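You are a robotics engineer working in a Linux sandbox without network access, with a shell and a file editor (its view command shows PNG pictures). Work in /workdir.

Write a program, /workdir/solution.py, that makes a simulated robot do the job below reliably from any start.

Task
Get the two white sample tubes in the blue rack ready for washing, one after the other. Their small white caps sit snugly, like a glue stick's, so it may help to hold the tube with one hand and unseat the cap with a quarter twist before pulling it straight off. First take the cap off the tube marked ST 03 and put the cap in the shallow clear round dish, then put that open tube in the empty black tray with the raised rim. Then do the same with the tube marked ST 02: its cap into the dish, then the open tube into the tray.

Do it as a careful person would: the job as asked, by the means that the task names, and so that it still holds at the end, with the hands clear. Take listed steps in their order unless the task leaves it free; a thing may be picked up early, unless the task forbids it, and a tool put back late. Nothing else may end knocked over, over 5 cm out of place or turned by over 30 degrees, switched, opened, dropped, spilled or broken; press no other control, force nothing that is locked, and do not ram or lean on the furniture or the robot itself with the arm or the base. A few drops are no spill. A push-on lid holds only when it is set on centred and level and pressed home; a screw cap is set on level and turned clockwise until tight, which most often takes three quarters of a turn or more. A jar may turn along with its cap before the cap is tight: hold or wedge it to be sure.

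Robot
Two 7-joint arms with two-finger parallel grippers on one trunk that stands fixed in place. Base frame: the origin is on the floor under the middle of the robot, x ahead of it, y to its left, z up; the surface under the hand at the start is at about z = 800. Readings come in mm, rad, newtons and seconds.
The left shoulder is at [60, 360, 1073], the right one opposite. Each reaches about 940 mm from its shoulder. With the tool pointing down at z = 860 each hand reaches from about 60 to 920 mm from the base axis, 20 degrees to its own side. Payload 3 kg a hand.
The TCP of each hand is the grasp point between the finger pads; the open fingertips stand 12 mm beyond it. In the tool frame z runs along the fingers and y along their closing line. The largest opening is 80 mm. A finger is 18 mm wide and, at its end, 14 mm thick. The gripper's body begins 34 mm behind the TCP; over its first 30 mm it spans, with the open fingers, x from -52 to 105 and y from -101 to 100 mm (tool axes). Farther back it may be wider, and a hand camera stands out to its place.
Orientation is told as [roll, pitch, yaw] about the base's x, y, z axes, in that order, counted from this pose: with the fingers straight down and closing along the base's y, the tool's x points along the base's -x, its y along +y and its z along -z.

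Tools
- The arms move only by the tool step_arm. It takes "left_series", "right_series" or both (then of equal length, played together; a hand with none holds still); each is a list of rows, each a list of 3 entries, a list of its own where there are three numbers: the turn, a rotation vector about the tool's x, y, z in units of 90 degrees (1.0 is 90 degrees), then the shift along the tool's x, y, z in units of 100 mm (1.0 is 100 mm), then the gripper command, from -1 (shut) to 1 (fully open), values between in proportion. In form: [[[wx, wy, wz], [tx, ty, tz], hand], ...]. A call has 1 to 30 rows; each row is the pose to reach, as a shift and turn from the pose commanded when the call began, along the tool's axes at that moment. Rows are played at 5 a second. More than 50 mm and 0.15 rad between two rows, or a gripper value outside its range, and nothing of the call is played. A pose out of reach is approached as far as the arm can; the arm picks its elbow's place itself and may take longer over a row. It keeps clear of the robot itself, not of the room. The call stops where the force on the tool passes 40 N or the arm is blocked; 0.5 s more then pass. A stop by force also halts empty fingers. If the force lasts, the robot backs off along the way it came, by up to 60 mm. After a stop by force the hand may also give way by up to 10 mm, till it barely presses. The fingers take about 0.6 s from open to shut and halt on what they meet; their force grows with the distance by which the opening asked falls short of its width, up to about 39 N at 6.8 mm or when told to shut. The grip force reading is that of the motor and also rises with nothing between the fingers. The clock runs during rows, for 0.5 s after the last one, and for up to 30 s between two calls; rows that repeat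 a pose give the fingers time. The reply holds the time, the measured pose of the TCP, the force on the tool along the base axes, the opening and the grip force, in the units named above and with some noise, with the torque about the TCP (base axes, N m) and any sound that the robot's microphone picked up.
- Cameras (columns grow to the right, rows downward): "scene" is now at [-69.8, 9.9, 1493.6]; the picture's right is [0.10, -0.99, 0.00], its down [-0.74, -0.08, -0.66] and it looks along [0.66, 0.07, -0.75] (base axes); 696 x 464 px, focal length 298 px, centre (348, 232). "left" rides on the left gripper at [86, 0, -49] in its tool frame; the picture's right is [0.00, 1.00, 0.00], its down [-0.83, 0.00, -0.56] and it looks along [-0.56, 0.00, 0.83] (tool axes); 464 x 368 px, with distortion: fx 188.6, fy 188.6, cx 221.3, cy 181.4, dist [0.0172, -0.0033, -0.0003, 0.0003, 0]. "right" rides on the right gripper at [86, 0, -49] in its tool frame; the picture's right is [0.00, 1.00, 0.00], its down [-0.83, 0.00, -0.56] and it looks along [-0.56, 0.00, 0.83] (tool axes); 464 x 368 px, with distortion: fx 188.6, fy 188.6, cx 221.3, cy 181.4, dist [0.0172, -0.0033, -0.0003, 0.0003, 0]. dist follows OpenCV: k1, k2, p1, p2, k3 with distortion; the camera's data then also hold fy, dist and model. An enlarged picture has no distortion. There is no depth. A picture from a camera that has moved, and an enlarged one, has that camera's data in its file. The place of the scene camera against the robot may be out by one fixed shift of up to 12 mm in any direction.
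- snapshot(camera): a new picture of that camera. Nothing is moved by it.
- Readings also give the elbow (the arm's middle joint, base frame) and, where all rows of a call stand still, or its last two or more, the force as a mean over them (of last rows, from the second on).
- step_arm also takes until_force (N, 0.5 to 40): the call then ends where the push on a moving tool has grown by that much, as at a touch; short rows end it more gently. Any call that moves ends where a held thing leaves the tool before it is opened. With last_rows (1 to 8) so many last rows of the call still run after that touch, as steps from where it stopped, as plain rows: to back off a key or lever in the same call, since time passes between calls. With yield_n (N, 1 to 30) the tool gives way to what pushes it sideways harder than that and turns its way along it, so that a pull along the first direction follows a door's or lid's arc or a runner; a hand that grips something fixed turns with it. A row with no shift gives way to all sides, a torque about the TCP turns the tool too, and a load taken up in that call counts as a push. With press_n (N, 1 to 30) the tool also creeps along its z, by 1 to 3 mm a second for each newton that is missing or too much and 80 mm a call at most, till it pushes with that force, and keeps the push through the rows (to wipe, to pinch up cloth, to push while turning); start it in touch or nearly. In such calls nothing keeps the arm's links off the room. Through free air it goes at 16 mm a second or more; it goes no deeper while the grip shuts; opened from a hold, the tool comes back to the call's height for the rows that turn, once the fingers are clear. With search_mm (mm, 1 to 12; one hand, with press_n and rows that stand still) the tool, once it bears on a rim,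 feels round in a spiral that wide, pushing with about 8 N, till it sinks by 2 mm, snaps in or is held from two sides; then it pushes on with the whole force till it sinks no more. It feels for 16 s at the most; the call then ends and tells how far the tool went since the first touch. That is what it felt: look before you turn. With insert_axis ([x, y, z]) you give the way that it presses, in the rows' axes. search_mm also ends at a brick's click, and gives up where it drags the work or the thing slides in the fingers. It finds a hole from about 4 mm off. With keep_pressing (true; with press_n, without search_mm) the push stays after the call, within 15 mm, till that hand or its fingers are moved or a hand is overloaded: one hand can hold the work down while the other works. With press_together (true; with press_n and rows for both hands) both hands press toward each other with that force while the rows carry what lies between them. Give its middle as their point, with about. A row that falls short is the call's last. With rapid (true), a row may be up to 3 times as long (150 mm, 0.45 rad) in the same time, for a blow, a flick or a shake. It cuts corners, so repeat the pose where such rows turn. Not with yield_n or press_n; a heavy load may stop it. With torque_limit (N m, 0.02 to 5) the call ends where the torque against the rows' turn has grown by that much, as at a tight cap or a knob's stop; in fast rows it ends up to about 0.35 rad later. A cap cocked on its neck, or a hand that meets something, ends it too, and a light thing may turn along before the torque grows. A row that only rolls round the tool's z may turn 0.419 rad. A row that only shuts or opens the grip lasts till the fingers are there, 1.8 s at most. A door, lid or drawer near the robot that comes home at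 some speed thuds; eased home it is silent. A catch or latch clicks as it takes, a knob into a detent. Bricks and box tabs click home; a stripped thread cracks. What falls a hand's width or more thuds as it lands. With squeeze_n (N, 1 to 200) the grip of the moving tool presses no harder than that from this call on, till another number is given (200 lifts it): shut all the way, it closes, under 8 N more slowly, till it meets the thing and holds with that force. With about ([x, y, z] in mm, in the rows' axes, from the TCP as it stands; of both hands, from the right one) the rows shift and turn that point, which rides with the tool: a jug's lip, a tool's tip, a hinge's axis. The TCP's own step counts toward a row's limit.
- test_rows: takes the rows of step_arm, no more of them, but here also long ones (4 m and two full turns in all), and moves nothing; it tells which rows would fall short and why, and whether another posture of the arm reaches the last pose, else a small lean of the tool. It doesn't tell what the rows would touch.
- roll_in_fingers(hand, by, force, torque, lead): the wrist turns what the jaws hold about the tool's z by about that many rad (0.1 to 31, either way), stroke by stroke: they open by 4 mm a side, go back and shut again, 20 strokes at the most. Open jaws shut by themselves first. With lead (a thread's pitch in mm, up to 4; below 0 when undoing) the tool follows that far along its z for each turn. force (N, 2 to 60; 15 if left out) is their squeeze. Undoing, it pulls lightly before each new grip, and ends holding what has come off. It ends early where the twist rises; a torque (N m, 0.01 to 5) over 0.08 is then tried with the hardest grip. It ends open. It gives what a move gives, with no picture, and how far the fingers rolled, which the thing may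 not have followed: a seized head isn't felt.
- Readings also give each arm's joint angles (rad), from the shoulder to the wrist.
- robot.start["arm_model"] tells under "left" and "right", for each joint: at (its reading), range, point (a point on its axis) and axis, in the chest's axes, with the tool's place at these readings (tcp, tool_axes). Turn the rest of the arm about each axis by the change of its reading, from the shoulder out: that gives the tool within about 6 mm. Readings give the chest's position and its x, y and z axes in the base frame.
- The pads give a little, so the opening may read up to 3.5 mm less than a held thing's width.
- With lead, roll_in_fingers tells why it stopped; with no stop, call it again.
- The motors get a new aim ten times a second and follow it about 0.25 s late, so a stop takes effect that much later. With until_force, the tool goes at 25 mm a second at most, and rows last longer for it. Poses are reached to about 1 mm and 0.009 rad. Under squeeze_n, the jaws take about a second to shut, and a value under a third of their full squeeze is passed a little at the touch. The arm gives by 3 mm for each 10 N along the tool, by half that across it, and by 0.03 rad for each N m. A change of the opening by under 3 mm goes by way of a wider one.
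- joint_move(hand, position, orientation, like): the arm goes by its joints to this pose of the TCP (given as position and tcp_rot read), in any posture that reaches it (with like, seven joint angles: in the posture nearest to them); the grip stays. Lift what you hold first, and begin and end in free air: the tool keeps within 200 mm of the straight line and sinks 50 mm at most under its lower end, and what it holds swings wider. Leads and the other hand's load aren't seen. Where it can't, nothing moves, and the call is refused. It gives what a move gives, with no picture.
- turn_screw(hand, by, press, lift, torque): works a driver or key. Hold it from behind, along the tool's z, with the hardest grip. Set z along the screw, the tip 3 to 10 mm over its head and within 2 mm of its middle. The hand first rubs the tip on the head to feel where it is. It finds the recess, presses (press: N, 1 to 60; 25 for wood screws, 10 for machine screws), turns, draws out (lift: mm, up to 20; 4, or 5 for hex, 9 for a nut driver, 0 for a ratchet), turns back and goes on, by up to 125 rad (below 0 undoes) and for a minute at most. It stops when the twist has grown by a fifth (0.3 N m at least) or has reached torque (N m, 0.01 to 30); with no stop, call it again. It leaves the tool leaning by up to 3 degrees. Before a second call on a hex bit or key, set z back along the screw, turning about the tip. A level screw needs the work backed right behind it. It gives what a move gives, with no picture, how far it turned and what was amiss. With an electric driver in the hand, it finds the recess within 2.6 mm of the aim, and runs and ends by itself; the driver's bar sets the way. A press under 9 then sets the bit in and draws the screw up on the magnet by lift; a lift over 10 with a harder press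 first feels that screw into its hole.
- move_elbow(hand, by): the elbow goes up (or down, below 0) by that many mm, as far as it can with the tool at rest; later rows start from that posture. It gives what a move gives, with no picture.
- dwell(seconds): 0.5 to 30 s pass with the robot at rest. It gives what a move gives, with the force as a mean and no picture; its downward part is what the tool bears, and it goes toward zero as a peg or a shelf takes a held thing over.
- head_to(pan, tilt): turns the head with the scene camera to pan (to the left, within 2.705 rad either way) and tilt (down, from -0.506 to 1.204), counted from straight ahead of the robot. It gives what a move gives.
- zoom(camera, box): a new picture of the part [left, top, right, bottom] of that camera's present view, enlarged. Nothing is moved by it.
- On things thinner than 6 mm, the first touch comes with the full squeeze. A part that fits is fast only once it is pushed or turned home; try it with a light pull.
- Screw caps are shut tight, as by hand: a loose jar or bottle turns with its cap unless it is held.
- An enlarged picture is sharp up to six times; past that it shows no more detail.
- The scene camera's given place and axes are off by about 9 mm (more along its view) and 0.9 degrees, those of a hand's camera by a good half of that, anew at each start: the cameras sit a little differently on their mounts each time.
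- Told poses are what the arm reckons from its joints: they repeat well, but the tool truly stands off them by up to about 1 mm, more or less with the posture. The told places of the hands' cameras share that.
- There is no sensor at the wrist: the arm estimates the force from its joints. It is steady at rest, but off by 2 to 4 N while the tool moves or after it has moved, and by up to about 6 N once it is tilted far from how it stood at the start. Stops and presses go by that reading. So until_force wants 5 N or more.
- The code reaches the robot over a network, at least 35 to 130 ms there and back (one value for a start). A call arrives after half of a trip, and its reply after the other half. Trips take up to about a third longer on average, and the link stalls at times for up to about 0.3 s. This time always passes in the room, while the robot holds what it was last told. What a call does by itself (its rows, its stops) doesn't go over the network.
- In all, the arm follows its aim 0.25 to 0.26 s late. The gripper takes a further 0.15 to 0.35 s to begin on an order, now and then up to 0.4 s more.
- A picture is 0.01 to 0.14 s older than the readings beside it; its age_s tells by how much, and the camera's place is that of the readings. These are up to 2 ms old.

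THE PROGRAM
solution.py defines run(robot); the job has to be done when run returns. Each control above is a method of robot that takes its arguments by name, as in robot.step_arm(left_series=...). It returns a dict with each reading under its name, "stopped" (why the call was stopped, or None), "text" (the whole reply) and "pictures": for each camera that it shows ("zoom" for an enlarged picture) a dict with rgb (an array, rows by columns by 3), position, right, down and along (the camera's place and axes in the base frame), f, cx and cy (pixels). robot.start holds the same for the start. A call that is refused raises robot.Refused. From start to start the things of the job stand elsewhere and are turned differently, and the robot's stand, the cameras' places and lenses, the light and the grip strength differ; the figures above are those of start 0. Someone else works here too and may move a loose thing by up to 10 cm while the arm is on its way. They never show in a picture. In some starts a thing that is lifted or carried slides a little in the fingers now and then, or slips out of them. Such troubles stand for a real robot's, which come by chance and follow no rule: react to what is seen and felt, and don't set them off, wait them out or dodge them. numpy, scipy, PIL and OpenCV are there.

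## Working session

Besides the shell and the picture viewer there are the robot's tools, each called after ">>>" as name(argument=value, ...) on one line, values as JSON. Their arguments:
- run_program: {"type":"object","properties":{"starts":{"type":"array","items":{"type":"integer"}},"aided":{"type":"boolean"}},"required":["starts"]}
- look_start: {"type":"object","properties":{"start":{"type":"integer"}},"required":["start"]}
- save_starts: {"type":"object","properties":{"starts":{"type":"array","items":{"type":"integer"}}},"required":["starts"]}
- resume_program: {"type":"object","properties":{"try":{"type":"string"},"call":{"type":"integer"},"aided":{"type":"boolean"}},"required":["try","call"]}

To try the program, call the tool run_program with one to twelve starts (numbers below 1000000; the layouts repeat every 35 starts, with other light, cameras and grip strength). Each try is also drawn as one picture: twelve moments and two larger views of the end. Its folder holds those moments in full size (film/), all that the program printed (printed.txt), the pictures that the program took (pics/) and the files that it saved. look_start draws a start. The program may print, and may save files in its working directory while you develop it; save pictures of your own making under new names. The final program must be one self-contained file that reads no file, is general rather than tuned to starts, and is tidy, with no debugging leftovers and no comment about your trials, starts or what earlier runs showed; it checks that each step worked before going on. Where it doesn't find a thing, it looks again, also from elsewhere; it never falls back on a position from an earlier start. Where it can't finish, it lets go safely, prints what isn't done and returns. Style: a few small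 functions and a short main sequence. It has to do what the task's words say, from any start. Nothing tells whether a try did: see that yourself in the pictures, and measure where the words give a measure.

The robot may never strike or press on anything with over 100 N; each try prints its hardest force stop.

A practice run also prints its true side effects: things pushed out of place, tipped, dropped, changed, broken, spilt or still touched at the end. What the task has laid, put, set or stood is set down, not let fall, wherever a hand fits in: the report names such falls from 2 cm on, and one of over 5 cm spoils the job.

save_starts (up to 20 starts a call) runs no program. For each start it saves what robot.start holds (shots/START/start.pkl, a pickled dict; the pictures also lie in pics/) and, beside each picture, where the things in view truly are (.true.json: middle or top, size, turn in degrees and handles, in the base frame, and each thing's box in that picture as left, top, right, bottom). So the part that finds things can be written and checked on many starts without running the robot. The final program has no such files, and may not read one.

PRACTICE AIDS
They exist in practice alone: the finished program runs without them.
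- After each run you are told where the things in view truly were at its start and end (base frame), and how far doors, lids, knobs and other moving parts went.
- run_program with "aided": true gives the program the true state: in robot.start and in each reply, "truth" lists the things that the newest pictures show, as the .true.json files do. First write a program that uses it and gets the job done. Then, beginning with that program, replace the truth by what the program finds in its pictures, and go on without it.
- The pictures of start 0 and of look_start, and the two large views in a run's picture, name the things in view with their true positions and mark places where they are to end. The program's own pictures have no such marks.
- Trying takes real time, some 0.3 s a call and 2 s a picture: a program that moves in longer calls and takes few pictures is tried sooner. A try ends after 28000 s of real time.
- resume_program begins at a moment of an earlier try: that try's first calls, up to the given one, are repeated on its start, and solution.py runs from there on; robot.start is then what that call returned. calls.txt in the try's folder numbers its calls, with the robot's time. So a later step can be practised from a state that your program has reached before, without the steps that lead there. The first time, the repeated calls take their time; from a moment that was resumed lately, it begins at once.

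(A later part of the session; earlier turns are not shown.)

>>> run_program(starts=[162,163,164,175,176,177,178,179,180,181,182,183], aided=true)

```text
start 162: the program ran to its end; ended at 487 s after 329 calls; force stops 0; side effects: tube was dropped, not set down; picture: runs/058_start162/film.png
truly, at the start (base frame, mm): sample tube middle [734.0, -114.0, 903.0], turned -105.0 degrees; petri dish middle [599.0, -318.0, 807.0], turned -19.0 degrees; black tube tray top [523.0, 241.0, 802.0], turned 13.0 degrees; sample tube middle [734.0, -48.0, 903.0], turned -80.0 degrees; tube cap middle [734.0, -114.0, 995.0], turned -105.0 degrees; tube cap middle [734.0, -48.0, 995.0], turned -80.0 degrees; black tube tray middle [523.0, 241.0, 812.0], turned 13.0 degrees; blue tube rack middle [730.0, -15.0, 819.0], turned -90.0 degrees; crust crumb middle [719.0, 337.0, 804.0], turned -37.0 degrees
truly, at the end (base frame, mm): sample tube middle [505.0, 231.0, 817.0], turned 2.0 degrees; petri dish middle [598.0, -320.0, 807.0], turned -19.0 degrees; black tube tray top [534.0, 240.0, 802.0], turned 17.0 degrees; sample tube middle [565.0, 250.0, 817.0], turned -162.0 degrees; black tube tray middle [534.0, 240.0, 812.0], turned 17.0 degrees; tube cap middle [585.0, -319.0, 812.0], turned -134.0 degrees; tube cap middle [610.0, -317.0, 812.0], turned -90.0 degrees
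truly, parts that move: tester power switch turns from 0 (shut) to 18 (open) degrees: -0 at the start, -0 to -0 on the way, -0 at the end; green test button slides from 0 (shut) to 4 (open) mm: -0 at the start, -0 to -0 on the way, -0 at the end; tester lid turns from 0 (shut) to 100 (open) degrees: -0 at the start, -0 to -0 on the way, -0 at the end; vent valve turns from 0 (shut) to 90 (open) degrees: 0 at the start, 0 to 0 on the way, 0 at the end

start 163: the program ran to its end; ended at 369 s after 245 calls; force stops 0; side effects: none; picture: runs/058_start163/film.png
truly, at the start (base frame, mm): sample tube middle [734.0, -164.0, 903.0], turned -105.0 degrees; petri dish middle [478.0, -237.0, 807.0], turned -120.0 degrees; black tube tray top [522.0, 254.0, 802.0], turned -133.0 degrees; sample tube middle [734.0, -98.0, 903.0], turned -80.0 degrees; tube cap middle [734.0, -164.0, 995.0], turned -105.0 degrees; tube cap middle [734.0, -98.0, 995.0], turned -80.0 degrees; black tube tray middle [522.0, 254.0, 812.0], turned -133.0 degrees; blue tube rack middle [730.0, -65.0, 819.0], turned -90.0 degrees; grey rock core middle [745.0, -501.0, 809.0], turned -90.0 degrees; crust crumb middle [784.0, 298.0, 804.0], turned 28.0 degrees; brown rock core middle [745.0, -541.0, 809.0], turned -90.0 degrees
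truly, at the end (base frame, mm): sample tube middle [543.0, 281.0, 817.0], turned 46.0 degrees; petri dish middle [477.0, -238.0, 807.0], turned -120.0 degrees; black tube tray top [522.0, 254.0, 802.0], turned -133.0 degrees; sample tube middle [498.0, 233.0, 817.0], turned 45.0 degrees; black tube tray middle [522.0, 254.0, 812.0], turned -133.0 degrees; tube cap middle [459.0, -239.0, 815.0], turned -55.0 degrees; tube cap middle [492.0, -235.0, 812.0], turned -90.0 degrees
truly, parts that move: tester power switch turns from 0 (shut) to 18 (open) degrees: -0 at the start, -0 to -0 on the way, -0 at the end; green test button slides from 0 (shut) to 4 (open) mm: -0 at the start, -0 to -0 on the way, -0 at the end; tester lid turns from 0 (shut) to 100 (open) degrees: -0 at the start, -0 to -0 on the way, -0 at the end; vent valve turns from 0 (shut) to 90 (open) degrees: 0 at the start, 0 to 0 on the way, 0 at the end

start 164: the program ran to its end; ended at 412 s after 275 calls; force stops 0; side effects: tube was dropped, not set down; picture: runs/058_start164/film.png
truly, at the start (base frame, mm): sample tube middle [634.0, -164.0, 903.0], turned -105.0 degrees; petri dish middle [385.0, -401.0, 807.0], turned 131.0 degrees; black tube tray top [424.0, 190.0, 802.0], turned -150.0 degrees; sample tube middle [634.0, -98.0, 903.0], turned -80.0 degrees; tube cap middle [634.0, -164.0, 995.0], turned -105.0 degrees; tube cap middle [634.0, -98.0, 995.0], turned -80.0 degrees; black tube tray middle [424.0, 190.0, 812.0], turned -150.0 degrees; crust crumb middle [619.0, 287.0, 804.0], turned -37.0 degrees; crust crumb middle [684.0, 298.0, 804.0], turned 28.0 degrees; crust crumb middle [654.0, 371.0, 804.0], turned 0.0 degrees; blue tube rack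 middle [630.0, -65.0, 819.0], turned -90.0 degrees
truly, at the end (base frame, mm): sample tube middle [398.0, 185.0, 817.0], turned 26.0 degrees; petri dish middle [384.0, -403.0, 807.0], turned 131.0 degrees; black tube tray top [421.0, 194.0, 802.0], turned -151.0 degrees; sample tube middle [453.0, 210.0, 817.0], turned 28.0 degrees; tube cap middle [403.0, -404.0, 812.0], turned -136.0 degrees; tube cap middle [370.0, -398.0, 812.0], turned -133.0 degrees; crust crumb middle [654.0, 371.0, 804.0], turned 0.0 degrees; crust crumb middle [619.0, 287.0, 804.0], turned -37.0 degrees; crust crumb middle [657.0, 415.0, 804.0], turned -38.0 degrees; crust crumb middle [605.0, 259.0, 804.0], turned -71.0 degrees; black tube tray middle [421.0, 194.0, 812.0], turned -151.0 degrees; crust crumb middle [684.0, 298.0, 804.0], turned 28.0 degrees; crust crumb middle [664.0, 262.0, 803.0], turned 82.0 degrees
truly, parts that move: tester power switch turns from 0 (shut) to 18 (open) degrees: -0 at the start, -0 to -0 on the way, -0 at the end; green test button slides from 0 (shut) to 4 (open) mm: -0 at the start, -0 to -0 on the way, -0 at the end; tester lid turns from 0 (shut) to 100 (open) degrees: -0 at the start, -0 to -0 on the way, -0 at the end; vent valve turns from 0 (shut) to 90 (open) degrees: 0 at the start, 0 to 0 on the way, 0 at the end

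start 175: the program ran to its end; ended at 588 s after 382 calls; force stops 0; side effects: tube was dropped, not set down; picture: runs/058_start175/film.png
truly, at the start (base frame, mm): sample tube middle [684.0, -164.0, 903.0], turned -105.0 degrees; petri dish middle [529.0, -448.0, 807.0], turned 149.0 degrees; black tube tray top [469.0, 239.0, 802.0], turned 25.0 degrees; sample tube middle [684.0, -98.0, 903.0], turned -80.0 degrees; tube cap middle [684.0, -164.0, 995.0], turned -105.0 degrees; tube cap middle [684.0, -98.0, 995.0], turned -80.0 degrees; black tube tray middle [469.0, 239.0, 812.0], turned 25.0 degrees
truly, at the end (base frame, mm): sample tube middle [500.0, 247.0, 817.0], turned -147.0 degrees; petri dish middle [529.0, -448.0, 807.0], turned 149.0 degrees; black tube tray top [468.0, 238.0, 802.0], turned 24.0 degrees; sample tube middle [444.0, 190.0, 826.0], turned 46.0 degrees; black tube tray middle [468.0, 238.0, 812.0], turned 24.0 degrees; tube cap middle [520.0, -446.0, 812.0], turned -128.0 degrees; tube cap middle [546.0, -445.0, 812.0], turned -90.0 degrees; crust crumb middle [669.0, 287.0, 804.0], turned -37.0 degrees; crust crumb middle [655.0, 259.0, 804.0], turned -71.0 degrees; crust crumb middle [704.0, 371.0, 804.0], turned 0.0 degrees; crust crumb middle [707.0, 415.0, 804.0], turned -38.0 degrees
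truly, parts that move: tester power switch turns from 0 (shut) to 18 (open) degrees: -0 at the start, -0 to -0 on the way, -0 at the end; green test button slides from 0 (shut) to 4 (open) mm: -0 at the start, -0 to -0 on the way, -0 at the end; tester lid turns from 0 (shut) to 100 (open) degrees: -0 at the start, -0 to -0 on the way, -0 at the end; vent valve turns from 0 (shut) to 90 (open) degrees: 0 at the start, 0 to 0 on the way, 0 at the end; bench scale tare button slides from 0 (shut) to 2 (open) mm: -0 at the start, -0 to -0 on the way, -0 at the end

start 176: the program ran to its end; ended at 400 s after 273 calls; force stops 0; side effects: none; picture: runs/058_start176/film.png
truly, at the start (base frame, mm): sample tube middle [734.0, -164.0, 903.0], turned -105.0 degrees; petri dish middle [629.0, -284.0, 807.0], turned 113.0 degrees; black tube tray top [509.0, 359.0, 802.0], turned -111.0 degrees; sample tube middle [734.0, -98.0, 903.0], turned -80.0 degrees; tube cap middle [734.0, -164.0, 995.0], turned -105.0 degrees; tube cap middle [734.0, -98.0, 995.0], turned -80.0 degrees; black tube tray middle [509.0, 359.0, 812.0], turned -111.0 degrees
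truly, at the end (base frame, mm): sample tube middle [520.0, 392.0, 817.0], turned 70.0 degrees; petri dish middle [628.0, -283.0, 807.0], turned 113.0 degrees; black tube tray top [509.0, 359.0, 802.0], turned -111.0 degrees; sample tube middle [495.0, 332.0, 817.0], turned 67.0 degrees; black tube tray middle [509.0, 359.0, 812.0], turned -111.0 degrees; tube cap middle [616.0, -280.0, 812.0], turned -133.0 degrees
truly, parts that move: tester power switch turns from 0 (shut) to 18 (open) degrees: -0 at the start, -0 to -0 on the way, -0 at the end; green test button slides from 0 (shut) to 4 (open) mm: -0 at the start, -0 to -0 on the way, -0 at the end; tester lid turns from 0 (shut) to 100 (open) degrees: -0 at the start, -0 to -0 on the way, -0 at the end; vent valve turns from 0 (shut) to 90 (open) degrees: 0 at the start, 0 to 0 on the way, 0 at the end

start 177: the program ran to its end; ended at 409 s after 278 calls; force stops 0; side effects: tube was dropped, not set down; picture: runs/058_start177/film.png
truly, at the start (base frame, mm): sample tube middle [734.0, -164.0, 903.0], turned -105.0 degrees; petri dish middle [498.0, -226.0, 807.0], turned 131.0 degrees; black tube tray top [530.0, 60.0, 802.0], turned 153.0 degrees; sample tube middle [734.0, -98.0, 903.0], turned -80.0 degrees; tube cap middle [734.0, -164.0, 995.0], turned -105.0 degrees; tube cap middle [734.0, -98.0, 995.0], turned -80.0 degrees; black tube tray middle [530.0, 60.0, 812.0], turned 153.0 degrees; grey rock core middle [745.0, -501.0, 809.0], turned -90.0 degrees; brown rock core middle [745.0, -541.0, 809.0], turned -90.0 degrees; blue tube rack middle [730.0, -65.0, 819.0], turned -90.0 degrees
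truly, at the end (base frame, mm): sample tube middle [506.0, 67.0, 817.0], turned -27.0 degrees; petri dish middle [498.0, -226.0, 807.0], turned 131.0 degrees; black tube tray top [530.0, 60.0, 802.0], turned 152.0 degrees; sample tube middle [557.0, 39.0, 817.0], turned 153.0 degrees; tube cap middle [486.0, -222.0, 812.0], turned -135.0 degrees; tube cap middle [510.0, -225.0, 812.0], turned -90.0 degrees
truly, parts that move: tester power switch turns from 0 (shut) to 18 (open) degrees: -0 at the start, -0 to -0 on the way, -0 at the end; green test button slides from 0 (shut) to 4 (open) mm: -0 at the start, -0 to -0 on the way, -0 at the end; tester lid turns from 0 (shut) to 100 (open) degrees: -0 at the start, -0 to -0 on the way, -0 at the end

start 178: the program ran to its end; ended at 217 s after 214 calls; force stops 0; side effects: tube/cap on the floor; picture: runs/058_start178/film.png
truly, at the start (base frame, mm): sample tube middle [634.0, -164.0, 903.0], turned -105.0 degrees; petri dish middle [445.0, -443.0, 807.0], turned 46.0 degrees; black tube tray top [439.0, 408.0, 802.0], turned 161.0 degrees; sample tube middle [634.0, -98.0, 903.0], turned -80.0 degrees; tube cap middle [634.0, -164.0, 995.0], turned -105.0 degrees; tube cap middle [634.0, -98.0, 995.0], turned -80.0 degrees; crust crumb middle [605.0, 259.0, 804.0], turned -71.0 degrees; crust crumb middle [619.0, 287.0, 804.0], turned -37.0 degrees; crust crumb middle [684.0, 298.0, 804.0], turned 28.0 degrees; tester power switch middle [836.0, -303.0, 891.0], turned to -0.0 degrees (shut 0.0, open 18.0); crust crumb middle [654.0, 371.0, 804.0], turned 0.0 degrees; blue tube rack middle [630.0, -65.0, 819.0], turned -90.0 degrees; black tube tray middle [439.0, 408.0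, 812.0], turned 161.0 degrees; crust crumb middle [657.0, 415.0, 804.0], turned -38.0 degrees; green test button middle [838.0, -460.0, 890.0], slid to -0.0 (shut 0.0, open 4.0)
truly, at the end (base frame, mm): sample tube middle [634.0, -165.0, 903.0], turned -101.0 degrees; petri dish middle [445.0, -443.0, 807.0], turned 46.0 degrees; black tube tray top [439.0, 408.0, 802.0], turned 161.0 degrees; sample tube middle [636.0, -99.0, 903.0], turned -80.0 degrees; black tube tray middle [439.0, 408.0, 812.0], turned 161.0 degrees; tube cap middle [636.0, -99.0, 995.0], turned -80.0 degrees
truly, parts that move: tester power switch turns from 0 (shut) to 18 (open) degrees: -0 at the start, -0 to -0 on the way, -0 at the end; green test button slides from 0 (shut) to 4 (open) mm: -0 at the start, -0 to -0 on the way, -0 at the end; tester lid turns from 0 (shut) to 100 (open) degrees: -0 at the start, -0 to -0 on the way, -0 at the end; vent valve turns from 0 (shut) to 90 (open) degrees: 0 at the start, 0 to 0 on the way, 0 at the end; bench scale tare button slides from 0 (shut) to 2 (open) mm: -0 at the start, -0 to -0 on the way, -0 at the end
Stopped: the cap fell and is not found. Not done: put the cap of ST 03 in the dish; put ST 03 in the tray; take the cap off ST 02; put the cap of ST 02 in the dish; put ST 02 in the tray

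start 179: the program ran to its end; ended at 402 s after 276 calls; force stops 0; side effects: none; picture: runs/058_start179/film.png
truly, at the start (base frame, mm): sample tube middle [634.0, -164.0, 903.0], turned -105.0 degrees; petri dish middle [363.0, -413.0, 807.0], turned -26.0 degrees; black tube tray top [391.0, 301.0, 802.0], turned 7.0 degrees; sample tube middle [634.0, -98.0, 903.0], turned -80.0 degrees; tube cap middle [634.0, -164.0, 995.0], turned -105.0 degrees; tube cap middle [634.0, -98.0, 995.0], turned -80.0 degrees; crust crumb middle [605.0, 259.0, 804.0], turned -71.0 degrees; crust crumb middle [619.0, 287.0, 804.0], turned -37.0 degrees; crust crumb middle [684.0, 298.0, 804.0], turned 28.0 degrees; crust crumb middle [654.0, 371.0, 804.0], turned 0.0 degrees; pebble middle [867.0, 180.0, 804.0], turned -122.0 degrees; blue tube rack middle [630.0, -65.0, 819.0], turned -90.0 degrees; flat pebble middle [829.0, 340.0, 808.0], turned -107.0 degrees; crust crumb middle [657.0, 415.0, 804.0], turned -38.0 degrees; black tube tray middle [391.0, 301.0, 812.0], turned 7.0 degrees
truly, at the end (base frame, mm): sample tube middle [362.0, 297.0, 817.0], turned 9.0 degrees; petri dish middle [363.0, -413.0, 807.0], turned -26.0 degrees; black tube tray top [391.0, 301.0, 802.0], turned 7.0 degrees; sample tube middle [426.0, 307.0, 817.0], turned 18.0 degrees; black tube tray middle [391.0, 301.0, 812.0], turned 7.0 degrees; tube cap middle [377.0, -408.0, 812.0], turned -91.0 degrees; crust crumb middle [654.0, 371.0, 804.0], turned 0.0 degrees; crust crumb middle [619.0, 287.0, 804.0], turned -37.0 degrees; crust crumb middle [657.0, 415.0, 804.0], turned -38.0 degrees; tube cap middle [352.0, -409.0, 812.0], turned -134.0 degrees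; crust crumb middle [605.0, 259.0, 804.0], turned -71.0 degrees; crust crumb middle [694.0, 455.0, 803.0], turned -38.0 degrees; crust crumb middle [684.0, 298.0, 804.0], turned 28.0 degrees; crust crumb middle [664.0, 262.0, 803.0], turned 82.0 degrees
truly, parts that move: tester power switch turns from 0 (shut) to 18 (open) degrees: -0 at the start, -0 to -0 on the way, -0 at the end; green test button slides from 0 (shut) to 4 (open) mm: -0 at the start, -0 to -0 on the way, -0 at the end; tester lid turns from 0 (shut) to 100 (open) degrees: -0 at the start, -0 to -0 on the way, -0 at the end; vent valve turns from 0 (shut) to 90 (open) degrees: 0 at the start, 0 to 0 on the way, 0 at the end

start 180: the program ran to its end; ended at 235 s after 185 calls; force stops 0; side effects: none; picture: runs/058_start180/film.png
truly, at the start (base frame, mm): sample tube middle [684.0, -214.0, 903.0], turned -105.0 degrees; petri dish middle [693.0, -343.0, 807.0], turned -116.0 degrees; black tube tray top [498.0, -14.0, 802.0], turned 9.0 degrees; sample tube middle [684.0, -148.0, 903.0], turned -80.0 degrees; tube cap middle [684.0, -148.0, 995.0], turned -80.0 degrees; tube cap middle [684.0, -214.0, 995.0], turned -105.0 degrees; crust crumb middle [655.0, 209.0, 804.0], turned -71.0 degrees; crust crumb middle [669.0, 237.0, 804.0], turned -37.0 degrees; crust crumb middle [734.0, 248.0, 804.0], turned 28.0 degrees; blue tube rack middle [680.0, -115.0, 819.0], turned -90.0 degrees; black tube tray middle [498.0, -14.0, 812.0], turned 9.0 degrees
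truly, at the end (base frame, mm): sample tube middle [684.0, -214.0, 903.0], turned -103.0 degrees; petri dish middle [693.0, -343.0, 807.0], turned -116.0 degrees; black tube tray top [498.0, -14.0, 802.0], turned 9.0 degrees; sample tube middle [686.0, -149.0, 903.0], turned -80.0 degrees; tube cap middle [686.0, -149.0, 995.0], turned -80.0 degrees
truly, parts that move: tester power switch turns from 0 (shut) to 18 (open) degrees: -0 at the start, -0 to -0 on the way, -0 at the end; green test button slides from 0 (shut) to 4 (open) mm: -0 at the start, -0 to -0 on the way, -0 at the end; tester lid turns from 0 (shut) to 100 (open) degrees: -0 at the start, -0 to -0 on the way, -0 at the end; vent valve turns from 0 (shut) to 90 (open) degrees: 0 at the start, 0 to 0 on the way, 0 at the end
Stopped: the right hand met something on its way down. Not done: put the cap of ST 03 in the dish; put ST 03 in the tray; take the cap off ST 02; put the cap of ST 02 in the dish; put ST 02 in the tray

start 181: the program ran to its end; ended at 408 s after 280 calls; force stops 1, the hardest at 40 N; side effects: tube was dropped, not set down; picture: runs/058_start181/film.png
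truly, at the start (base frame, mm): sample tube middle [684.0, -164.0, 903.0], turned -105.0 degrees; petri dish middle [698.0, -279.0, 807.0], turned 153.0 degrees; black tube tray top [528.0, 46.0, 802.0], turned -178.0 degrees; sample tube middle [684.0, -98.0, 903.0], turned -80.0 degrees; tube cap middle [684.0, -98.0, 995.0], turned -80.0 degrees; tube cap middle [684.0, -164.0, 995.0], turned -105.0 degrees; black tube tray middle [528.0, 46.0, 812.0], turned -178.0 degrees; blue tube rack middle [680.0, -65.0, 819.0], turned -90.0 degrees; crust crumb middle [669.0, 287.0, 804.0], turned -37.0 degrees; crust crumb middle [734.0, 298.0, 804.0], turned 28.0 degrees
truly, at the end (base frame, mm): sample tube middle [488.0, 46.0, 817.0], turned 2.0 degrees; petri dish middle [701.0, -276.0, 807.0], turned 160.0 degrees; black tube tray top [528.0, 46.0, 802.0], turned -178.0 degrees; sample tube middle [559.0, 50.0, 817.0], turned -177.0 degrees
truly, parts that move: tester power switch turns from 0 (shut) to 18 (open) degrees: -0 at the start, -0 to -0 on the way, -0 at the end; green test button slides from 0 (shut) to 4 (open) mm: -0 at the start, -0 to -0 on the way, -0 at the end; tester lid turns from 0 (shut) to 100 (open) degrees: -0 at the start, -0 to -0 on the way, -0 at the end; vent valve turns from 0 (shut) to 90 (open) degrees: 0 at the start, 0 to 0 on the way, 0 at the end

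start 182: the program ran to its end; ended at 491 s after 334 calls; force stops 0; side effects: crumb was pushed out of place; picture: runs/058_start182/film.png
truly, at the start (base frame, mm): sample tube middle [684.0, -164.0, 903.0], turned -105.0 degrees; petri dish middle [458.0, -186.0, 807.0], turned 21.0 degrees; black tube tray top [485.0, 113.0, 802.0], turned 0.0 degrees; sample tube middle [684.0, -98.0, 903.0], turned -80.0 degrees; tube cap middle [684.0, -164.0, 995.0], turned -105.0 degrees; tube cap middle [684.0, -98.0, 995.0], turned -80.0 degrees; black tube tray middle [485.0, 113.0, 812.0], turned 0.0 degrees; crust crumb middle [669.0, 287.0, 804.0], turned -37.0 degrees; crust crumb middle [734.0, 298.0, 804.0], turned 28.0 degrees; blue tube rack middle [680.0, -65.0, 819.0], turned -90.0 degrees; tester power switch middle [886.0, -303.0, 891.0], turned to -0.0 degrees (shut 0.0, open 18.0)
truly, at the end (base frame, mm): sample tube middle [451.0, 113.0, 817.0], turned 178.0 degrees; petri dish middle [458.0, -186.0, 807.0], turned 21.0 degrees; black tube tray top [485.0, 112.0, 802.0], turned 0.0 degrees; sample tube middle [519.0, 112.0, 817.0], turned -3.0 degrees; crust crumb middle [655.0, 259.0, 804.0], turned -71.0 degrees
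truly, parts that move: tester power switch turns from 0 (shut) to 18 (open) degrees: -0 at the start, -0 to -0 on the way, -0 at the end; green test button slides from 0 (shut) to 4 (open) mm: -0 at the start, -0 to -0 on the way, -0 at the end; tester lid turns from 0 (shut) to 100 (open) degrees: -0 at the start, -0 to -0 on the way, -0 at the end

start 183: the program ran to its end; ended at 406 s after 284 calls; force stops 0; side effects: none; picture: runs/058_start183/film.png
truly, at the start (base frame, mm): sample tube middle [684.0, -164.0, 903.0], turned -105.0 degrees; petri dish middle [508.0, -202.0, 807.0], turned 52.0 degrees; black tube tray top [480.0, 293.0, 802.0], turned -153.0 degrees; sample tube middle [684.0, -98.0, 903.0], turned -80.0 degrees; tube cap middle [684.0, -164.0, 995.0], turned -105.0 degrees; tube cap middle [684.0, -98.0, 995.0], turned -80.0 degrees; black tube tray middle [480.0, 293.0, 812.0], turned -153.0 degrees
truly, at the end (base frame, mm): sample tube middle [445.0, 276.0, 817.0], turned 24.0 degrees; petri dish middle [508.0, -202.0, 807.0], turned 52.0 degrees; black tube tray top [480.0, 294.0, 802.0], turned -153.0 degrees; sample tube middle [511.0, 309.0, 817.0], turned 25.0 degrees; black tube tray middle [480.0, 294.0, 812.0], turned -153.0 degrees; crust crumb middle [669.0, 287.0, 804.0], turned -37.0 degrees; crust crumb middle [655.0, 259.0, 804.0], turned -71.0 degrees; crust crumb middle [704.0, 371.0, 804.0], turned 0.0 degrees; crust crumb middle [707.0, 415.0, 804.0], turned -38.0 degrees
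truly, parts that move: tester power switch turns from 0 (shut) to 18 (open) degrees: -0 at the start, -0 to -0 on the way, -0 at the end; green test button slides from 0 (shut) to 4 (open) mm: -0 at the start, -0 to -0 on the way, -0 at the end; tester lid turns from 0 (shut) to 100 (open) degrees: -0 at the start, -0 to -0 on the way, -0 at the end; vent valve turns from 0 (shut) to 90 (open) degrees: 0 at the start, 0 to 0 on the way, 0 at the end
```

```bash
cd /workdir; python3 sm.py 058 | grep -v "heard:thud\|left the tool$" | cut -c1-170; cp main.py solution.py
```

```text
== 058_start162 g 35.9  tubes [-30, 0]z817 [33, 0]z817 caps r13z812t0 r12z812t0 moved rack1 dish2 tray11  
      #214 TROUBLE injected drop way 1 [ 508.8  243.6 1060.4]
      #268 MOVED tray [522 241 812] -> [534 240 812]
      #269 TROUBLE the fingers find no room beside the fallen tube
== 058_start163 g 45.3  tubes [-34, -3]z817 [32, -3]z817 caps r18z815t90 r15z812t0 moved rack4 dish1 tray0  
      #86 TROUBLE injected drop cap 0 [ 571.6 -210.9 1060.2]
      #115 165.4 right put_cap/lower_cap/lower  [465.0, -238.2, 819.2] F [-0.3, 0.8, 0.4] w 26.0 45.3  STOP  10 (right hand): the force on the tool changed by as much as 
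== 058_start164 g 23.2  tubes [24, -3]z817 [-36, 2]z817 caps r19z812t0 r15z812t0 moved rack7 dish2 tray5  
      #125 TROUBLE injected drop way 0 [ 388.1  197.1 1059.9]
== 058_start175 g 23.9  tubes [33, -5]z817 [-41, -34]z826 caps r9z812t0 r17z812t0 moved rack1 dish0 tray1  
      #209 TROUBLE injected drop way 1 [ 455.   184.2 1059.7]
      #258 TROUBLE the fingers find no room beside the fallen tube
      #302 440.2 left lift_lying/grasp_lying/lower  [452.9, 242.4, 840.5] F [0.4, 0.8, 1.3] w 33.8 0.0  STOP  5 (left hand): the force on the tool changed by as much as w
      #307 454.9 left lift_lying/grasp_lying/lower  [428.6, 275.4, 833.3] F [0.9, -0.7, -0.1] w 33.8 0.0  STOP  7 (left hand): the force on the tool changed by as much as
      #312 469.4 left lift_lying/grasp_lying/lower  [441.1, 258.8, 835.7] F [0.5, -1.2, 1.6] w 33.8 0.0  STOP  7 (left hand): the force on the tool changed by as much as 
      #317 483.5 left lift_lying/grasp_lying/lower  [462.1, 230.8, 841.0] F [0.4, 0.2, 2.7] w 33.8 0.0  STOP  5 (left hand): the force on the tool changed by as much as w
      #318 TROUBLE the fingers find no room beside the fallen tube
      #362 549.8 left lift_lying/grasp_lying/lower  [451.9, 243.5, 837.2] F [-0.4, -1.7, 0.4] w 33.8 0.1  STOP  6 (left hand): the force on the tool changed by as much as
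      #367 565.4 left lift_lying/grasp_lying/lower  [428.7, 274.9, 816.1] F [-0.9, 0.6, 2.7] w 33.8 0.0  STOP  11 (left hand): the force on the tool changed by as much as
      #378 581.8 left put_tube/lay_tube/lower  [480.1, 292.8, 816.3] F [-0.2, 0.6, 0.6] w 16.2 24.4  STOP  10 (left hand): the force on the tool changed by as much as was
== 058_start176 g 42.2  tubes [-35, -2]z817 [30, -3]z817 caps r12z812t0 r14z812t0 moved rack7 dish1 tray0  
      #211 TROUBLE injected drop rack 1 [ 645.  -104.  1059.6]
      #256 371.4 left put_tube/lay_tube/lower  [432.5, 355.9, 838.1] F [3.4, -1.8, 1.8] w 16.7 41.9  STOP  4 (left hand): the force on the tool changed by as much as was 
      #256 TROUBLE the left hand met something on its way down
== 058_start177 g 34.0  tubes [24, 5]z817 [-34, 6]z817 caps r13z812t0 r12z812t0 moved rack5 dish0 tray0  
      #133 187.1 left put_tube/lay_tube/lower  [534.3, 136.8, 816.0] F [1.1, -0.6, -2.1] w 15.5 33.9  STOP  11 (left hand): the force on the tool changed by as much as wa
      #141 TROUBLE refused joint_move it found no way there; nothing moved [577.25, -13.0, 1060.0]
      #214 TROUBLE injected drop way 1 [ 551.4   50.  1059.9]
== 058_start178 g 40.2  tubes [-371, 478]z903 [-351, 415]z903 caps r393z995t0 r104z818t46 moved rack3 dish0 tray0  Stopped: the cap fell and is not found. Not done: put t
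      #84 TROUBLE injected drop cap 0 [ 517.6 -332.1 1061.4]
      #104 TROUBLE the cap fell and is not found
      #122 TROUBLE the cap fell and is not found
      #140 TROUBLE the cap fell and is not found
      #158 TROUBLE the cap fell and is not found
      #176 TROUBLE the cap fell and is not found
      #194 TROUBLE the cap fell and is not found
      #212 TROUBLE the cap fell and is not found
== 058_start179 g 37.5  tubes [-29, 0]z817 [35, 2]z817 caps r15z812t0 r12z812t0 moved rack5 dish0 tray0  
      #208 TROUBLE injected drop rack 1 [ 464.2  -11.3 1059.2]
== 058_start180 g 42.5  tubes [152, -227]z903 [165, -163]z903 caps r194z995t0 r135z809t180 moved rack2 dish0 tray0  Stopped: the right hand met something on its way down.
      #84 TROUBLE injected drop cap 0 [ 688.1 -275.9 1062.5]
      #102 141.0 right put_cap/pick_up_cap/lower  [805.1, -269.6, 868.3] F [-1.5, 0.7, 2.2] w 44.0 0.1  STOP  2 (right hand): the force on the tool changed by as much as 
      #102 TROUBLE the right hand met something on its way down
      #121 168.7 right put_cap/pick_up_cap/lower  [808.1, -269.8, 869.9] F [-2.3, 0.3, -0.6] w 44.2 0.0  STOP  2 (right hand): the force on the tool changed by as much as
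      #121 TROUBLE the right hand met something on its way down
      #140 193.8 right put_cap/pick_up_cap/lower  [807.0, -270.5, 870.6] F [-2.8, 0.3, -0.5] w 44.2 0.1  STOP  2 (right hand): the force on the tool changed by as much as
      #140 TROUBLE the right hand met something on its way down
      #146 TROUBLE the cap is not seen in the dish
      #152 TROUBLE the cap is not seen in the dish
      #158 TROUBLE the cap is not seen in the dish
      #183 231.3 right put_cap/pick_up_cap/lower  [807.0, -269.2, 867.5] F [-2.1, 1.9, 1.4] w 44.0 0.0  STOP  3 (right hand): the force on the tool changed by as much as 
      #183 TROUBLE the right hand met something on its way down
== 058_start181 g 27.7  tubes [40, -1]z817 [-31, -3]z817 caps r11z813t0 r19z813t0 moved rack3 dish4 tray0  
      #165 239.0 right uncap/twist_off  [686.5, -98.0, 1018.5] F [1.5, -2.6, -14.5] w 22.8 27.4  STOP  3 (right hand): the force on the tool passed its limit at 40 N (the
      #218 TROUBLE injected drop way 1 [ 511.    42.8 1060.1]
== 058_start182 g 42.0  tubes [-34, 1]z817 [34, 0]z817 caps r15z812t0 r13z812t0 moved rack2 dish0 tray1  
      #125 TROUBLE injected drop way 0 [ 489.7   90.8 1060.3]
      #184 258.8 left put_tube/lay_tube/over_tray  [667.3, 127.3, 1079.1] F [-2.1, -0.4, -1.3] w 0.0 32.9  STOP  1 (left hand): the held thing left the tool; the commande
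      #184 TROUBLE stopped in row 1 (left hand): the held thing left the tool; the commanded pose is now the measured one
      #245 351.5 left put_tube/lay_tube/lower  [450.8, 121.5, 816.5] F [-2.0, 0.6, 0.5] w 17.3 41.4  STOP  11 (left hand): the force on the tool changed by as much as was
== 058_start183 g 29.2  tubes [39, 0]z817 [-34, 1]z817 caps r16z812t0 r13z812t0 moved rack6 dish0 tray1  
      #128 TROUBLE injected drop way 0 [ 448.9  225.4 1059.8]
```

```bash
cd /workdir && wc -l main.py && cmp main.py solution.py; sed -n 1,300p main.py
```

```text
893 main.py
"""Uncap the sample tubes ST 03 and ST 02: each cap goes into the dish, each open tube into the tray.

Things are found by projecting simple models of them into the pictures and searching for the best
match. Lengths are in mm and angles in rad, in the base frame unless said otherwise.
"""
from functools import partial
from itertools import cycle

import cv2
import numpy as np
from scipy import ndimage
from scipy.spatial.transform import Rotation

UP = np.array([0.0, 0.0, 1.0])
FINGERS_DOWN = np.diag([-1.0, 1.0, -1.0])
BENCH = 800.0
RACK, TRAY, TRAY_FLOOR = (270, 84, 8), (230, 160, 25), (224, 150)
SOCKET_PITCH = 66
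DISH_RADIUS, DISH_RIM = 43.3, BENCH + 14
STANDING, LYING = BENCH + 103, BENCH + 17  # height of a tube's middle
HOLD = BENCH + 92  # height at which a tube is held while its cap is taken off
CARRY = BENCH + 260  # height at which the hands travel
CAP_RADIUS, TUBE_RADIUS, TUBE_HALF = 11, 9.6, 95
NECK = (67.7, 82)  # the dark band's ends, above the tube's middle
GRIP_ABOVE_MIDDLE = 10
CAP_CONTRAST = 0.3
REACH, EASY_REACH = 765, 700  # from the shoulder, with the fingers pointing down
LEFT_HOME, RIGHT_HOME = np.array([470, 400, BENCH + 380]), np.array([480, -400, BENCH + 420])
MID_BENCH = np.array([620, 250, 0])  # the left hand steps aside toward here, away from the bench's edges
LAST_FIGURES = {  # the pen stroke of each label's last figure
    "ST 03": [(3, 8), (7, 3), (14, 2), (21, 4), (22, 13), (11, 19), (23, 24), (23, 34), (14, 38), (6, 36), (2, 31)],
    "ST 02": [(3, 9), (7, 3), (14, 2), (21, 4), (23, 11), (19, 19), (6, 30), (2, 38), (25, 38)],
}


class Trouble(Exception):
    """A step did not work out."""


# ---------------------------------------------------------------- geometry

def grid(*axes):
    return np.stack(np.meshgrid(*axes, indexing="ij"), -1).astype(float)


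def points(*axes):
    return grid(*axes).reshape(-1, len(axes))


def unit(vectors):
    return vectors / np.linalg.norm(vectors, axis=-1, keepdims=True)


def heading(angles):
    return np.stack([np.cos(angles), np.sin(angles), np.zeros_like(angles)], -1)


def at(places, height):
    """The points at this height over places that begin with x and y."""
    return np.asarray(places)[..., :2] @ np.eye(2, 3) + height * UP


def distance(one, other):
    return np.linalg.norm((one - other)[..., :2], axis=-1)


def within(places, pose, size):
    """Whether places lie in the rectangle of this length and width at a pose (x, y, heading)."""
    return (abs((places - pose) @ turn("z", pose[2]))[..., :2] < np.divide(size, 2)).all(-1)


def turn(axis, angle):
    return Rotation.from_euler(axis, angle).as_matrix()


def down(yaw):
    """Tool axes with the fingers pointing down."""
    return turn("z", yaw) @ FINGERS_DOWN


def ahead(dip):
    """Tool axes with the fingers pointing ahead and the camera on top."""
    return turn("y", np.pi / 2 + dip) @ turn("z", np.pi)


def search(score, middle, reach, step, enough):
    """Coarse-to-fine search. Gives the best parameters and by how much their score exceeds enough."""
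    reach, step = np.array(reach, float), np.array(step, float)
    bounds = middle - reach, middle + reach
    for _ in range(5):
        trials = np.clip(middle + points(*[np.arange(-r, r + s / 2, s) for r, s in zip(reach, step)]), *bounds)
        scores = np.concatenate([score(part, step[0]) for part in np.array_split(trials, len(trials) // 2000 + 1)])
        middle, reach, step = trials[scores.argmax()], np.minimum(reach, 2 * step), step / 2
    return middle, scores.max() - enough


def best_of(fits):
    return max(fits, key=lambda fit: fit[1])


def search_poses(score, near, reach, headings, step, enough):
    """Searches x, y and headings up to this angle. Each eighth of a turn is refined apart, as look-alikes abound."""
    return best_of(search(score, at(near, middle), (reach, reach, 0.48), step, enough)
                   for middle in np.arange(0, headings - 0.1, np.pi / 4))


# ---------------------------------------------------------------- pictures

def pixels(pic, spots):
    ray = spots - pic["position"]
    depth = np.maximum(ray @ pic["along"], 1.0)
    x, y = ray @ pic["right"] / depth, ray @ pic["down"] / depth
    k1, k2 = pic.get("dist", (0, 0))[:2]
    r2 = np.minimum(x * x + y * y, 4)
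    scale = pic["f"] * (1 + k1 * r2 + k2 * r2 * r2)
    return x * scale + pic["cx"], y * scale + pic["cy"]


def layered(pic):
    """The picture with log-scale layers in which things of one colour stand out; "pale" allows for bluish shade."""
    log = np.log(cv2.GaussianBlur(np.float32(pic["rgb"]), (0, 0), 0.6) + 8)
    blue = log[..., 2] - log[..., 0]
    return dict(pic, light=log.mean(2), white=log.min(2) - 1.5 * np.ptp(log, axis=2),
                pale=log.min(2) + 2 * np.minimum(blue, 0.1), black=-2 * abs(blue - 0.2) - log[..., 0], blue=blue)


def photo(robot, camera, middle=None, reach=None):
    """A new picture: the whole view, or enlarged to what lies within reach of a middle."""
    pic = robot.snapshot(camera=camera)["pictures"][camera]
    if middle is not None:
        corners = np.transpose(pixels(pic, middle + points(*[(-r, r) for r in reach])))
        low, high = np.maximum(corners.min(0), 0), np.minimum(corners.max(0), pic["rgb"].shape[1::-1])
        if (high - low).min() > 20:
            pic = robot.zoom(camera=camera, box=[int(v) for v in (*low, *high)])["pictures"]["zoom"]
    return layered(pic)


def sample(pic, layer, spots):
    """A layer's values where these points in space appear; NaN where they are out of sight."""
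    u, v = pixels(pic, spots)
    return ndimage.map_coordinates(pic[layer], [v - 0.5, u - 0.5], order=1, cval=np.nan)


def contrast(pic, layer, edge, toward):
    """From -1 to 1: how clearly the layer steps up across these edge points, in this direction."""
    step = sample(pic, layer, edge + toward) - sample(pic, layer, edge - toward)
    return np.nan_to_num(np.tanh(1.2 * step)).mean(-1)


# ---------------------------------------------------------------- models of the things

def pad_score(pic, arm, shifts, slack):
    """How well the black finger pads match if the camera sits this far off, along the tool's axes."""
    scores = []
    for side in (-1, 1):
        for x, y, z, out in (([8.75], [2, 4, 6, 8], [8.6], [0.6, 0, 0.8]), ([-8.75], [2, 4, 6], [-6], [-0.4, 0, -0.9]),
                             ([-8.75], [0.2], [-4, -2, 5, 7], [0, -side, 0]), ([8.75], [9.2], [-3, 1, 5], [0, side, 0])):
            edge = points(x, side * (arm.width / 2 + np.array(y)), z) - shifts[:, None]
            scores.append(contrast(pic, "light", arm.place(edge), arm.axes @ out * max(slack, 0.7)))
    return np.mean(scores, 0)


def outline_score(layer, size, pic, poses, slack):
    """How well a box that stands out in this layer is outlined at these poses (x, y, heading)."""
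    scores, steps = [], np.linspace(-0.45, 0.45, 7)[:, None]
    for side in range(4):
        out = heading(poses[:, 2] + side * np.pi / 2)[:, None]
        edge = at(poses, BENCH)[:, None] + size[side % 2] / 2 * out + size[1 - side % 2] * steps * np.cross(UP, out)
        facing_away = ((pic["position"] - edge) * out).sum(-1, keepdims=True) < 0
        scores.append(contrast(pic, layer, edge + size[2] * UP * facing_away, -(2 + 0.6 * slack) * out))
    return np.mean(scores, 0)


def dish_score(pic, circles, _):
    """The clear dish shows only by its rim, a thin dark circle (x, y, radius) on an otherwise plain ground."""
    middles, spokes, rings = at(circles, DISH_RIM)[:, None], heading(np.arange(32) * np.pi / 16), []
    for radii in (circles[:, 2, None, None], circles[:, 2, None, None] + 10):
        inner, *rim, outer = [sample(pic, "light", middles + (radii + r) * spokes) for r in (-3.2, -1.2, 0, 1.2, 3.2)]
        rings.append(np.nan_to_num(np.clip((np.minimum(inner, outer) - np.min(rim, 0)) / 0.13, 0, 1)).mean(1))
    return rings[0] - rings[1]


def cap_score(pic, middles, slack):
    """A cap is a white spot of its own size, or a white ring if it lies open side up."""
    level = heading(np.arange(16) * np.pi / 8)
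    facing = unit(np.cross(level @ [pic["right"], pic["down"], pic["along"]], (middles - pic["position"])[:, None]))
    core, inside, outside = [sample(pic, "pale", middles[:, None] + r * facing) for r in (4, 8.5, 15 + slack)]
    ring = np.maximum(*[sample(pic, "pale", middles[:, None] + r * level + 7 * UP) for r in (8.7, 10)])
    white = np.maximum(np.percentile(np.c_[core, inside], 8, 1), np.percentile(ring, 8, 1))
    return np.nan_to_num(white - np.percentile(outside, 70, 1))


def tube_frames(pic, middles, axes):
    """For each tube its axes: from foot to mouth, across the view, and toward the camera."""
    axes = np.broadcast_to(axes, middles.shape)
    across = unit(np.cross(axes, pic["position"] - middles))
    return np.stack([axes, across, np.cross(across, axes)], 1)


def neck_score(pic, middles, axes, slack):
    """Matches the dark neck between a tube's white body and its white mouth or cap."""
    frames, scores = tube_frames(pic, middles, axes), []
    for height, white_side in zip(NECK, (-1, 1)):
        edge = middles[:, None] + [[height, -5, 7], [height, 0, 8.5], [height, 5, 7]] @ frames
        scores += [contrast(pic, "light", edge, white_side * gap * frames[:, :1]) for gap in (max(slack, 1), 7)]
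    return np.mean(scores, 0)


def sides_score(pic, middles, axes, slack, layer, heights, radius):
    """How clearly a stretch of the tube stands out, in this layer, from what is seen on either side of it."""
    frames, scores = tube_frames(pic, middles, axes), []
    for side in (-1, 1):
        edge = middles[:, None] + points(heights, [radius * side], [0]) @ frames
        scores.append(contrast(pic, layer, edge, -side * max(slack, 0.5) * frames[:, 1:2]))
    return np.mean(scores, 0)


def tube_score(*view):
    """Matches the neck and the sides of the white body."""
    return (neck_score(*view) + 2 * sides_score(*view, "white", np.arange(0, 65, 8), TUBE_RADIUS)) / 3


def upright_score(*view):
    """Also matches the sides of the dark neck, which show best where the body is lost against a bright ground."""
    return 0.6 * tube_score(*view) - 0.4 * sides_score(*view, "light", (71, 75, 79), 9)


def band_score(pic, middles, axes):
    """Matches the neck from close up, where it may have a highlight: most of it is darker than body and mouth."""
    frames = tube_frames(pic, middles, axes)
    patch = points(np.arange(0, 10, 3), np.arange(-6, 7, 2), [7])
    body, neck, mouth = [sample(pic, "light", middles[:, None] + (patch + [height, 0, 0]) @ frames)
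                         for height in (NECK[0] - 12, NECK[0] + 2, NECK[1] + 2)]
    white = np.minimum(np.percentile(body, 15, 1), np.percentile(mouth, 15, 1))
    return np.nan_to_num(np.tanh(3 * (white - np.percentile(neck, 60, 1))))


def is_capped(pic, tube):
    """Whether a standing tube's top has the outline of a cap rather than that of the narrower mouth."""
    across, scores = unit(np.cross(UP, pic["position"] - tube)), []
    for radius, top in ((10.5, 100), (8, 95.5)):
        sides = [contrast(pic, "white", tube + side * radius * across + points([0], [0], [88, 91, 94]), -side * across)
                 for side in (-1, 1)]
        scores.append(sum(sides) + 2 * contrast(pic, "white", tube + top * UP + np.outer([-4, 0, 4], across), -2 * UP))
    return scores[0] > scores[1]


def read_mark(pic, tube):
    """The mark whose last figure is most like that on this standing tube's label."""
    angle, height = grid(np.arange(-1.2, 1.2, 0.25 / TUBE_RADIUS), np.arange(37, 53, 0.25)).transpose(2, 0, 1)
    x, y, _ = pic["position"] - tube
    surface = tube + TUBE_RADIUS * heading(np.arctan2(y, x) + angle) + height[..., None] * UP
    label = np.nan_to_num(sample(pic, "light", surface))
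    ink, match = np.float32(np.percentile(label, 90, axis=1, keepdims=True) - label), {}
    for mark, stroke in LAST_FIGURES.items():
        figure = cv2.polylines(np.zeros((46, 33), np.float32), [np.int32(stroke) + 3], False, 1.0, 4)
        match[mark] = cv2.matchTemplate(ink, figure, cv2.TM_CCOEFF_NORMED).max()
    return max(match, key=match.get)


# Each fit gives the best place within reach, and a margin that is above zero if the thing is seen there.

def fit_rack(pic, near, reach):
    return search_poses(partial(outline_score, "blue", RACK, pic), near, reach, np.pi, (12, 12, 0.12), 0.26)


def fit_tray(pic, near, reach, *more_pics):
    def score(poses, slack):
        return np.mean([outline_score("black", TRAY, view, poses, slack) for view in (pic, *more_pics)], 0)
    return search_poses(score, near, reach, np.pi, (10, 10, 0.12), 0.36)


def fit_dish(pic, near, reach, radius_error=0, enough=0.48):
    circle, margin = search(partial(dish_score, pic), at(near, DISH_RADIUS), (reach, reach, radius_error),
                            (2.5, 2.5, 2), enough)
    return at(circle, DISH_RIM), margin


def fit_cap(pic, near, reach):
    return search(partial(cap_score, pic), at(near, BENCH + 11), (reach, reach, 0), (2, 2, 1), CAP_CONTRAST)


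def fit_standing(pics, near, reach, height_error=4, others=()):
    """Fits the middle of an upright tube that is none of the others."""
    def score(middles, slack):
        scores = np.mean([upright_score(pic, middles, UP, slack) for pic in pics], 0)
        return scores - sum(distance(middles, other) < 35 for other in others)
    return search(score, near, (reach, reach, height_error), (4, 4, 4), 0.29)


def fit_leaning(pics, seat, others):
    """Fits a tube that leans in its socket (x and y of its middle, then of its foot), clear of the others."""
    def score(poses, slack):
        middles = at(poses, STANDING + 2)
        axes = unit(middles - at(poses[:, 2:], LYING))
        scores = np.min([upright_score(pic, middles, axes, slack) for pic in pics], 0)
        return scores - sum(distance(middles + NECK[1] * axes, other) < 17 for other in others)
    return search(score, np.tile(seat[:2], 2), (40, 40, 8, 8), (2, 2, 4, 4), 0.24)
```

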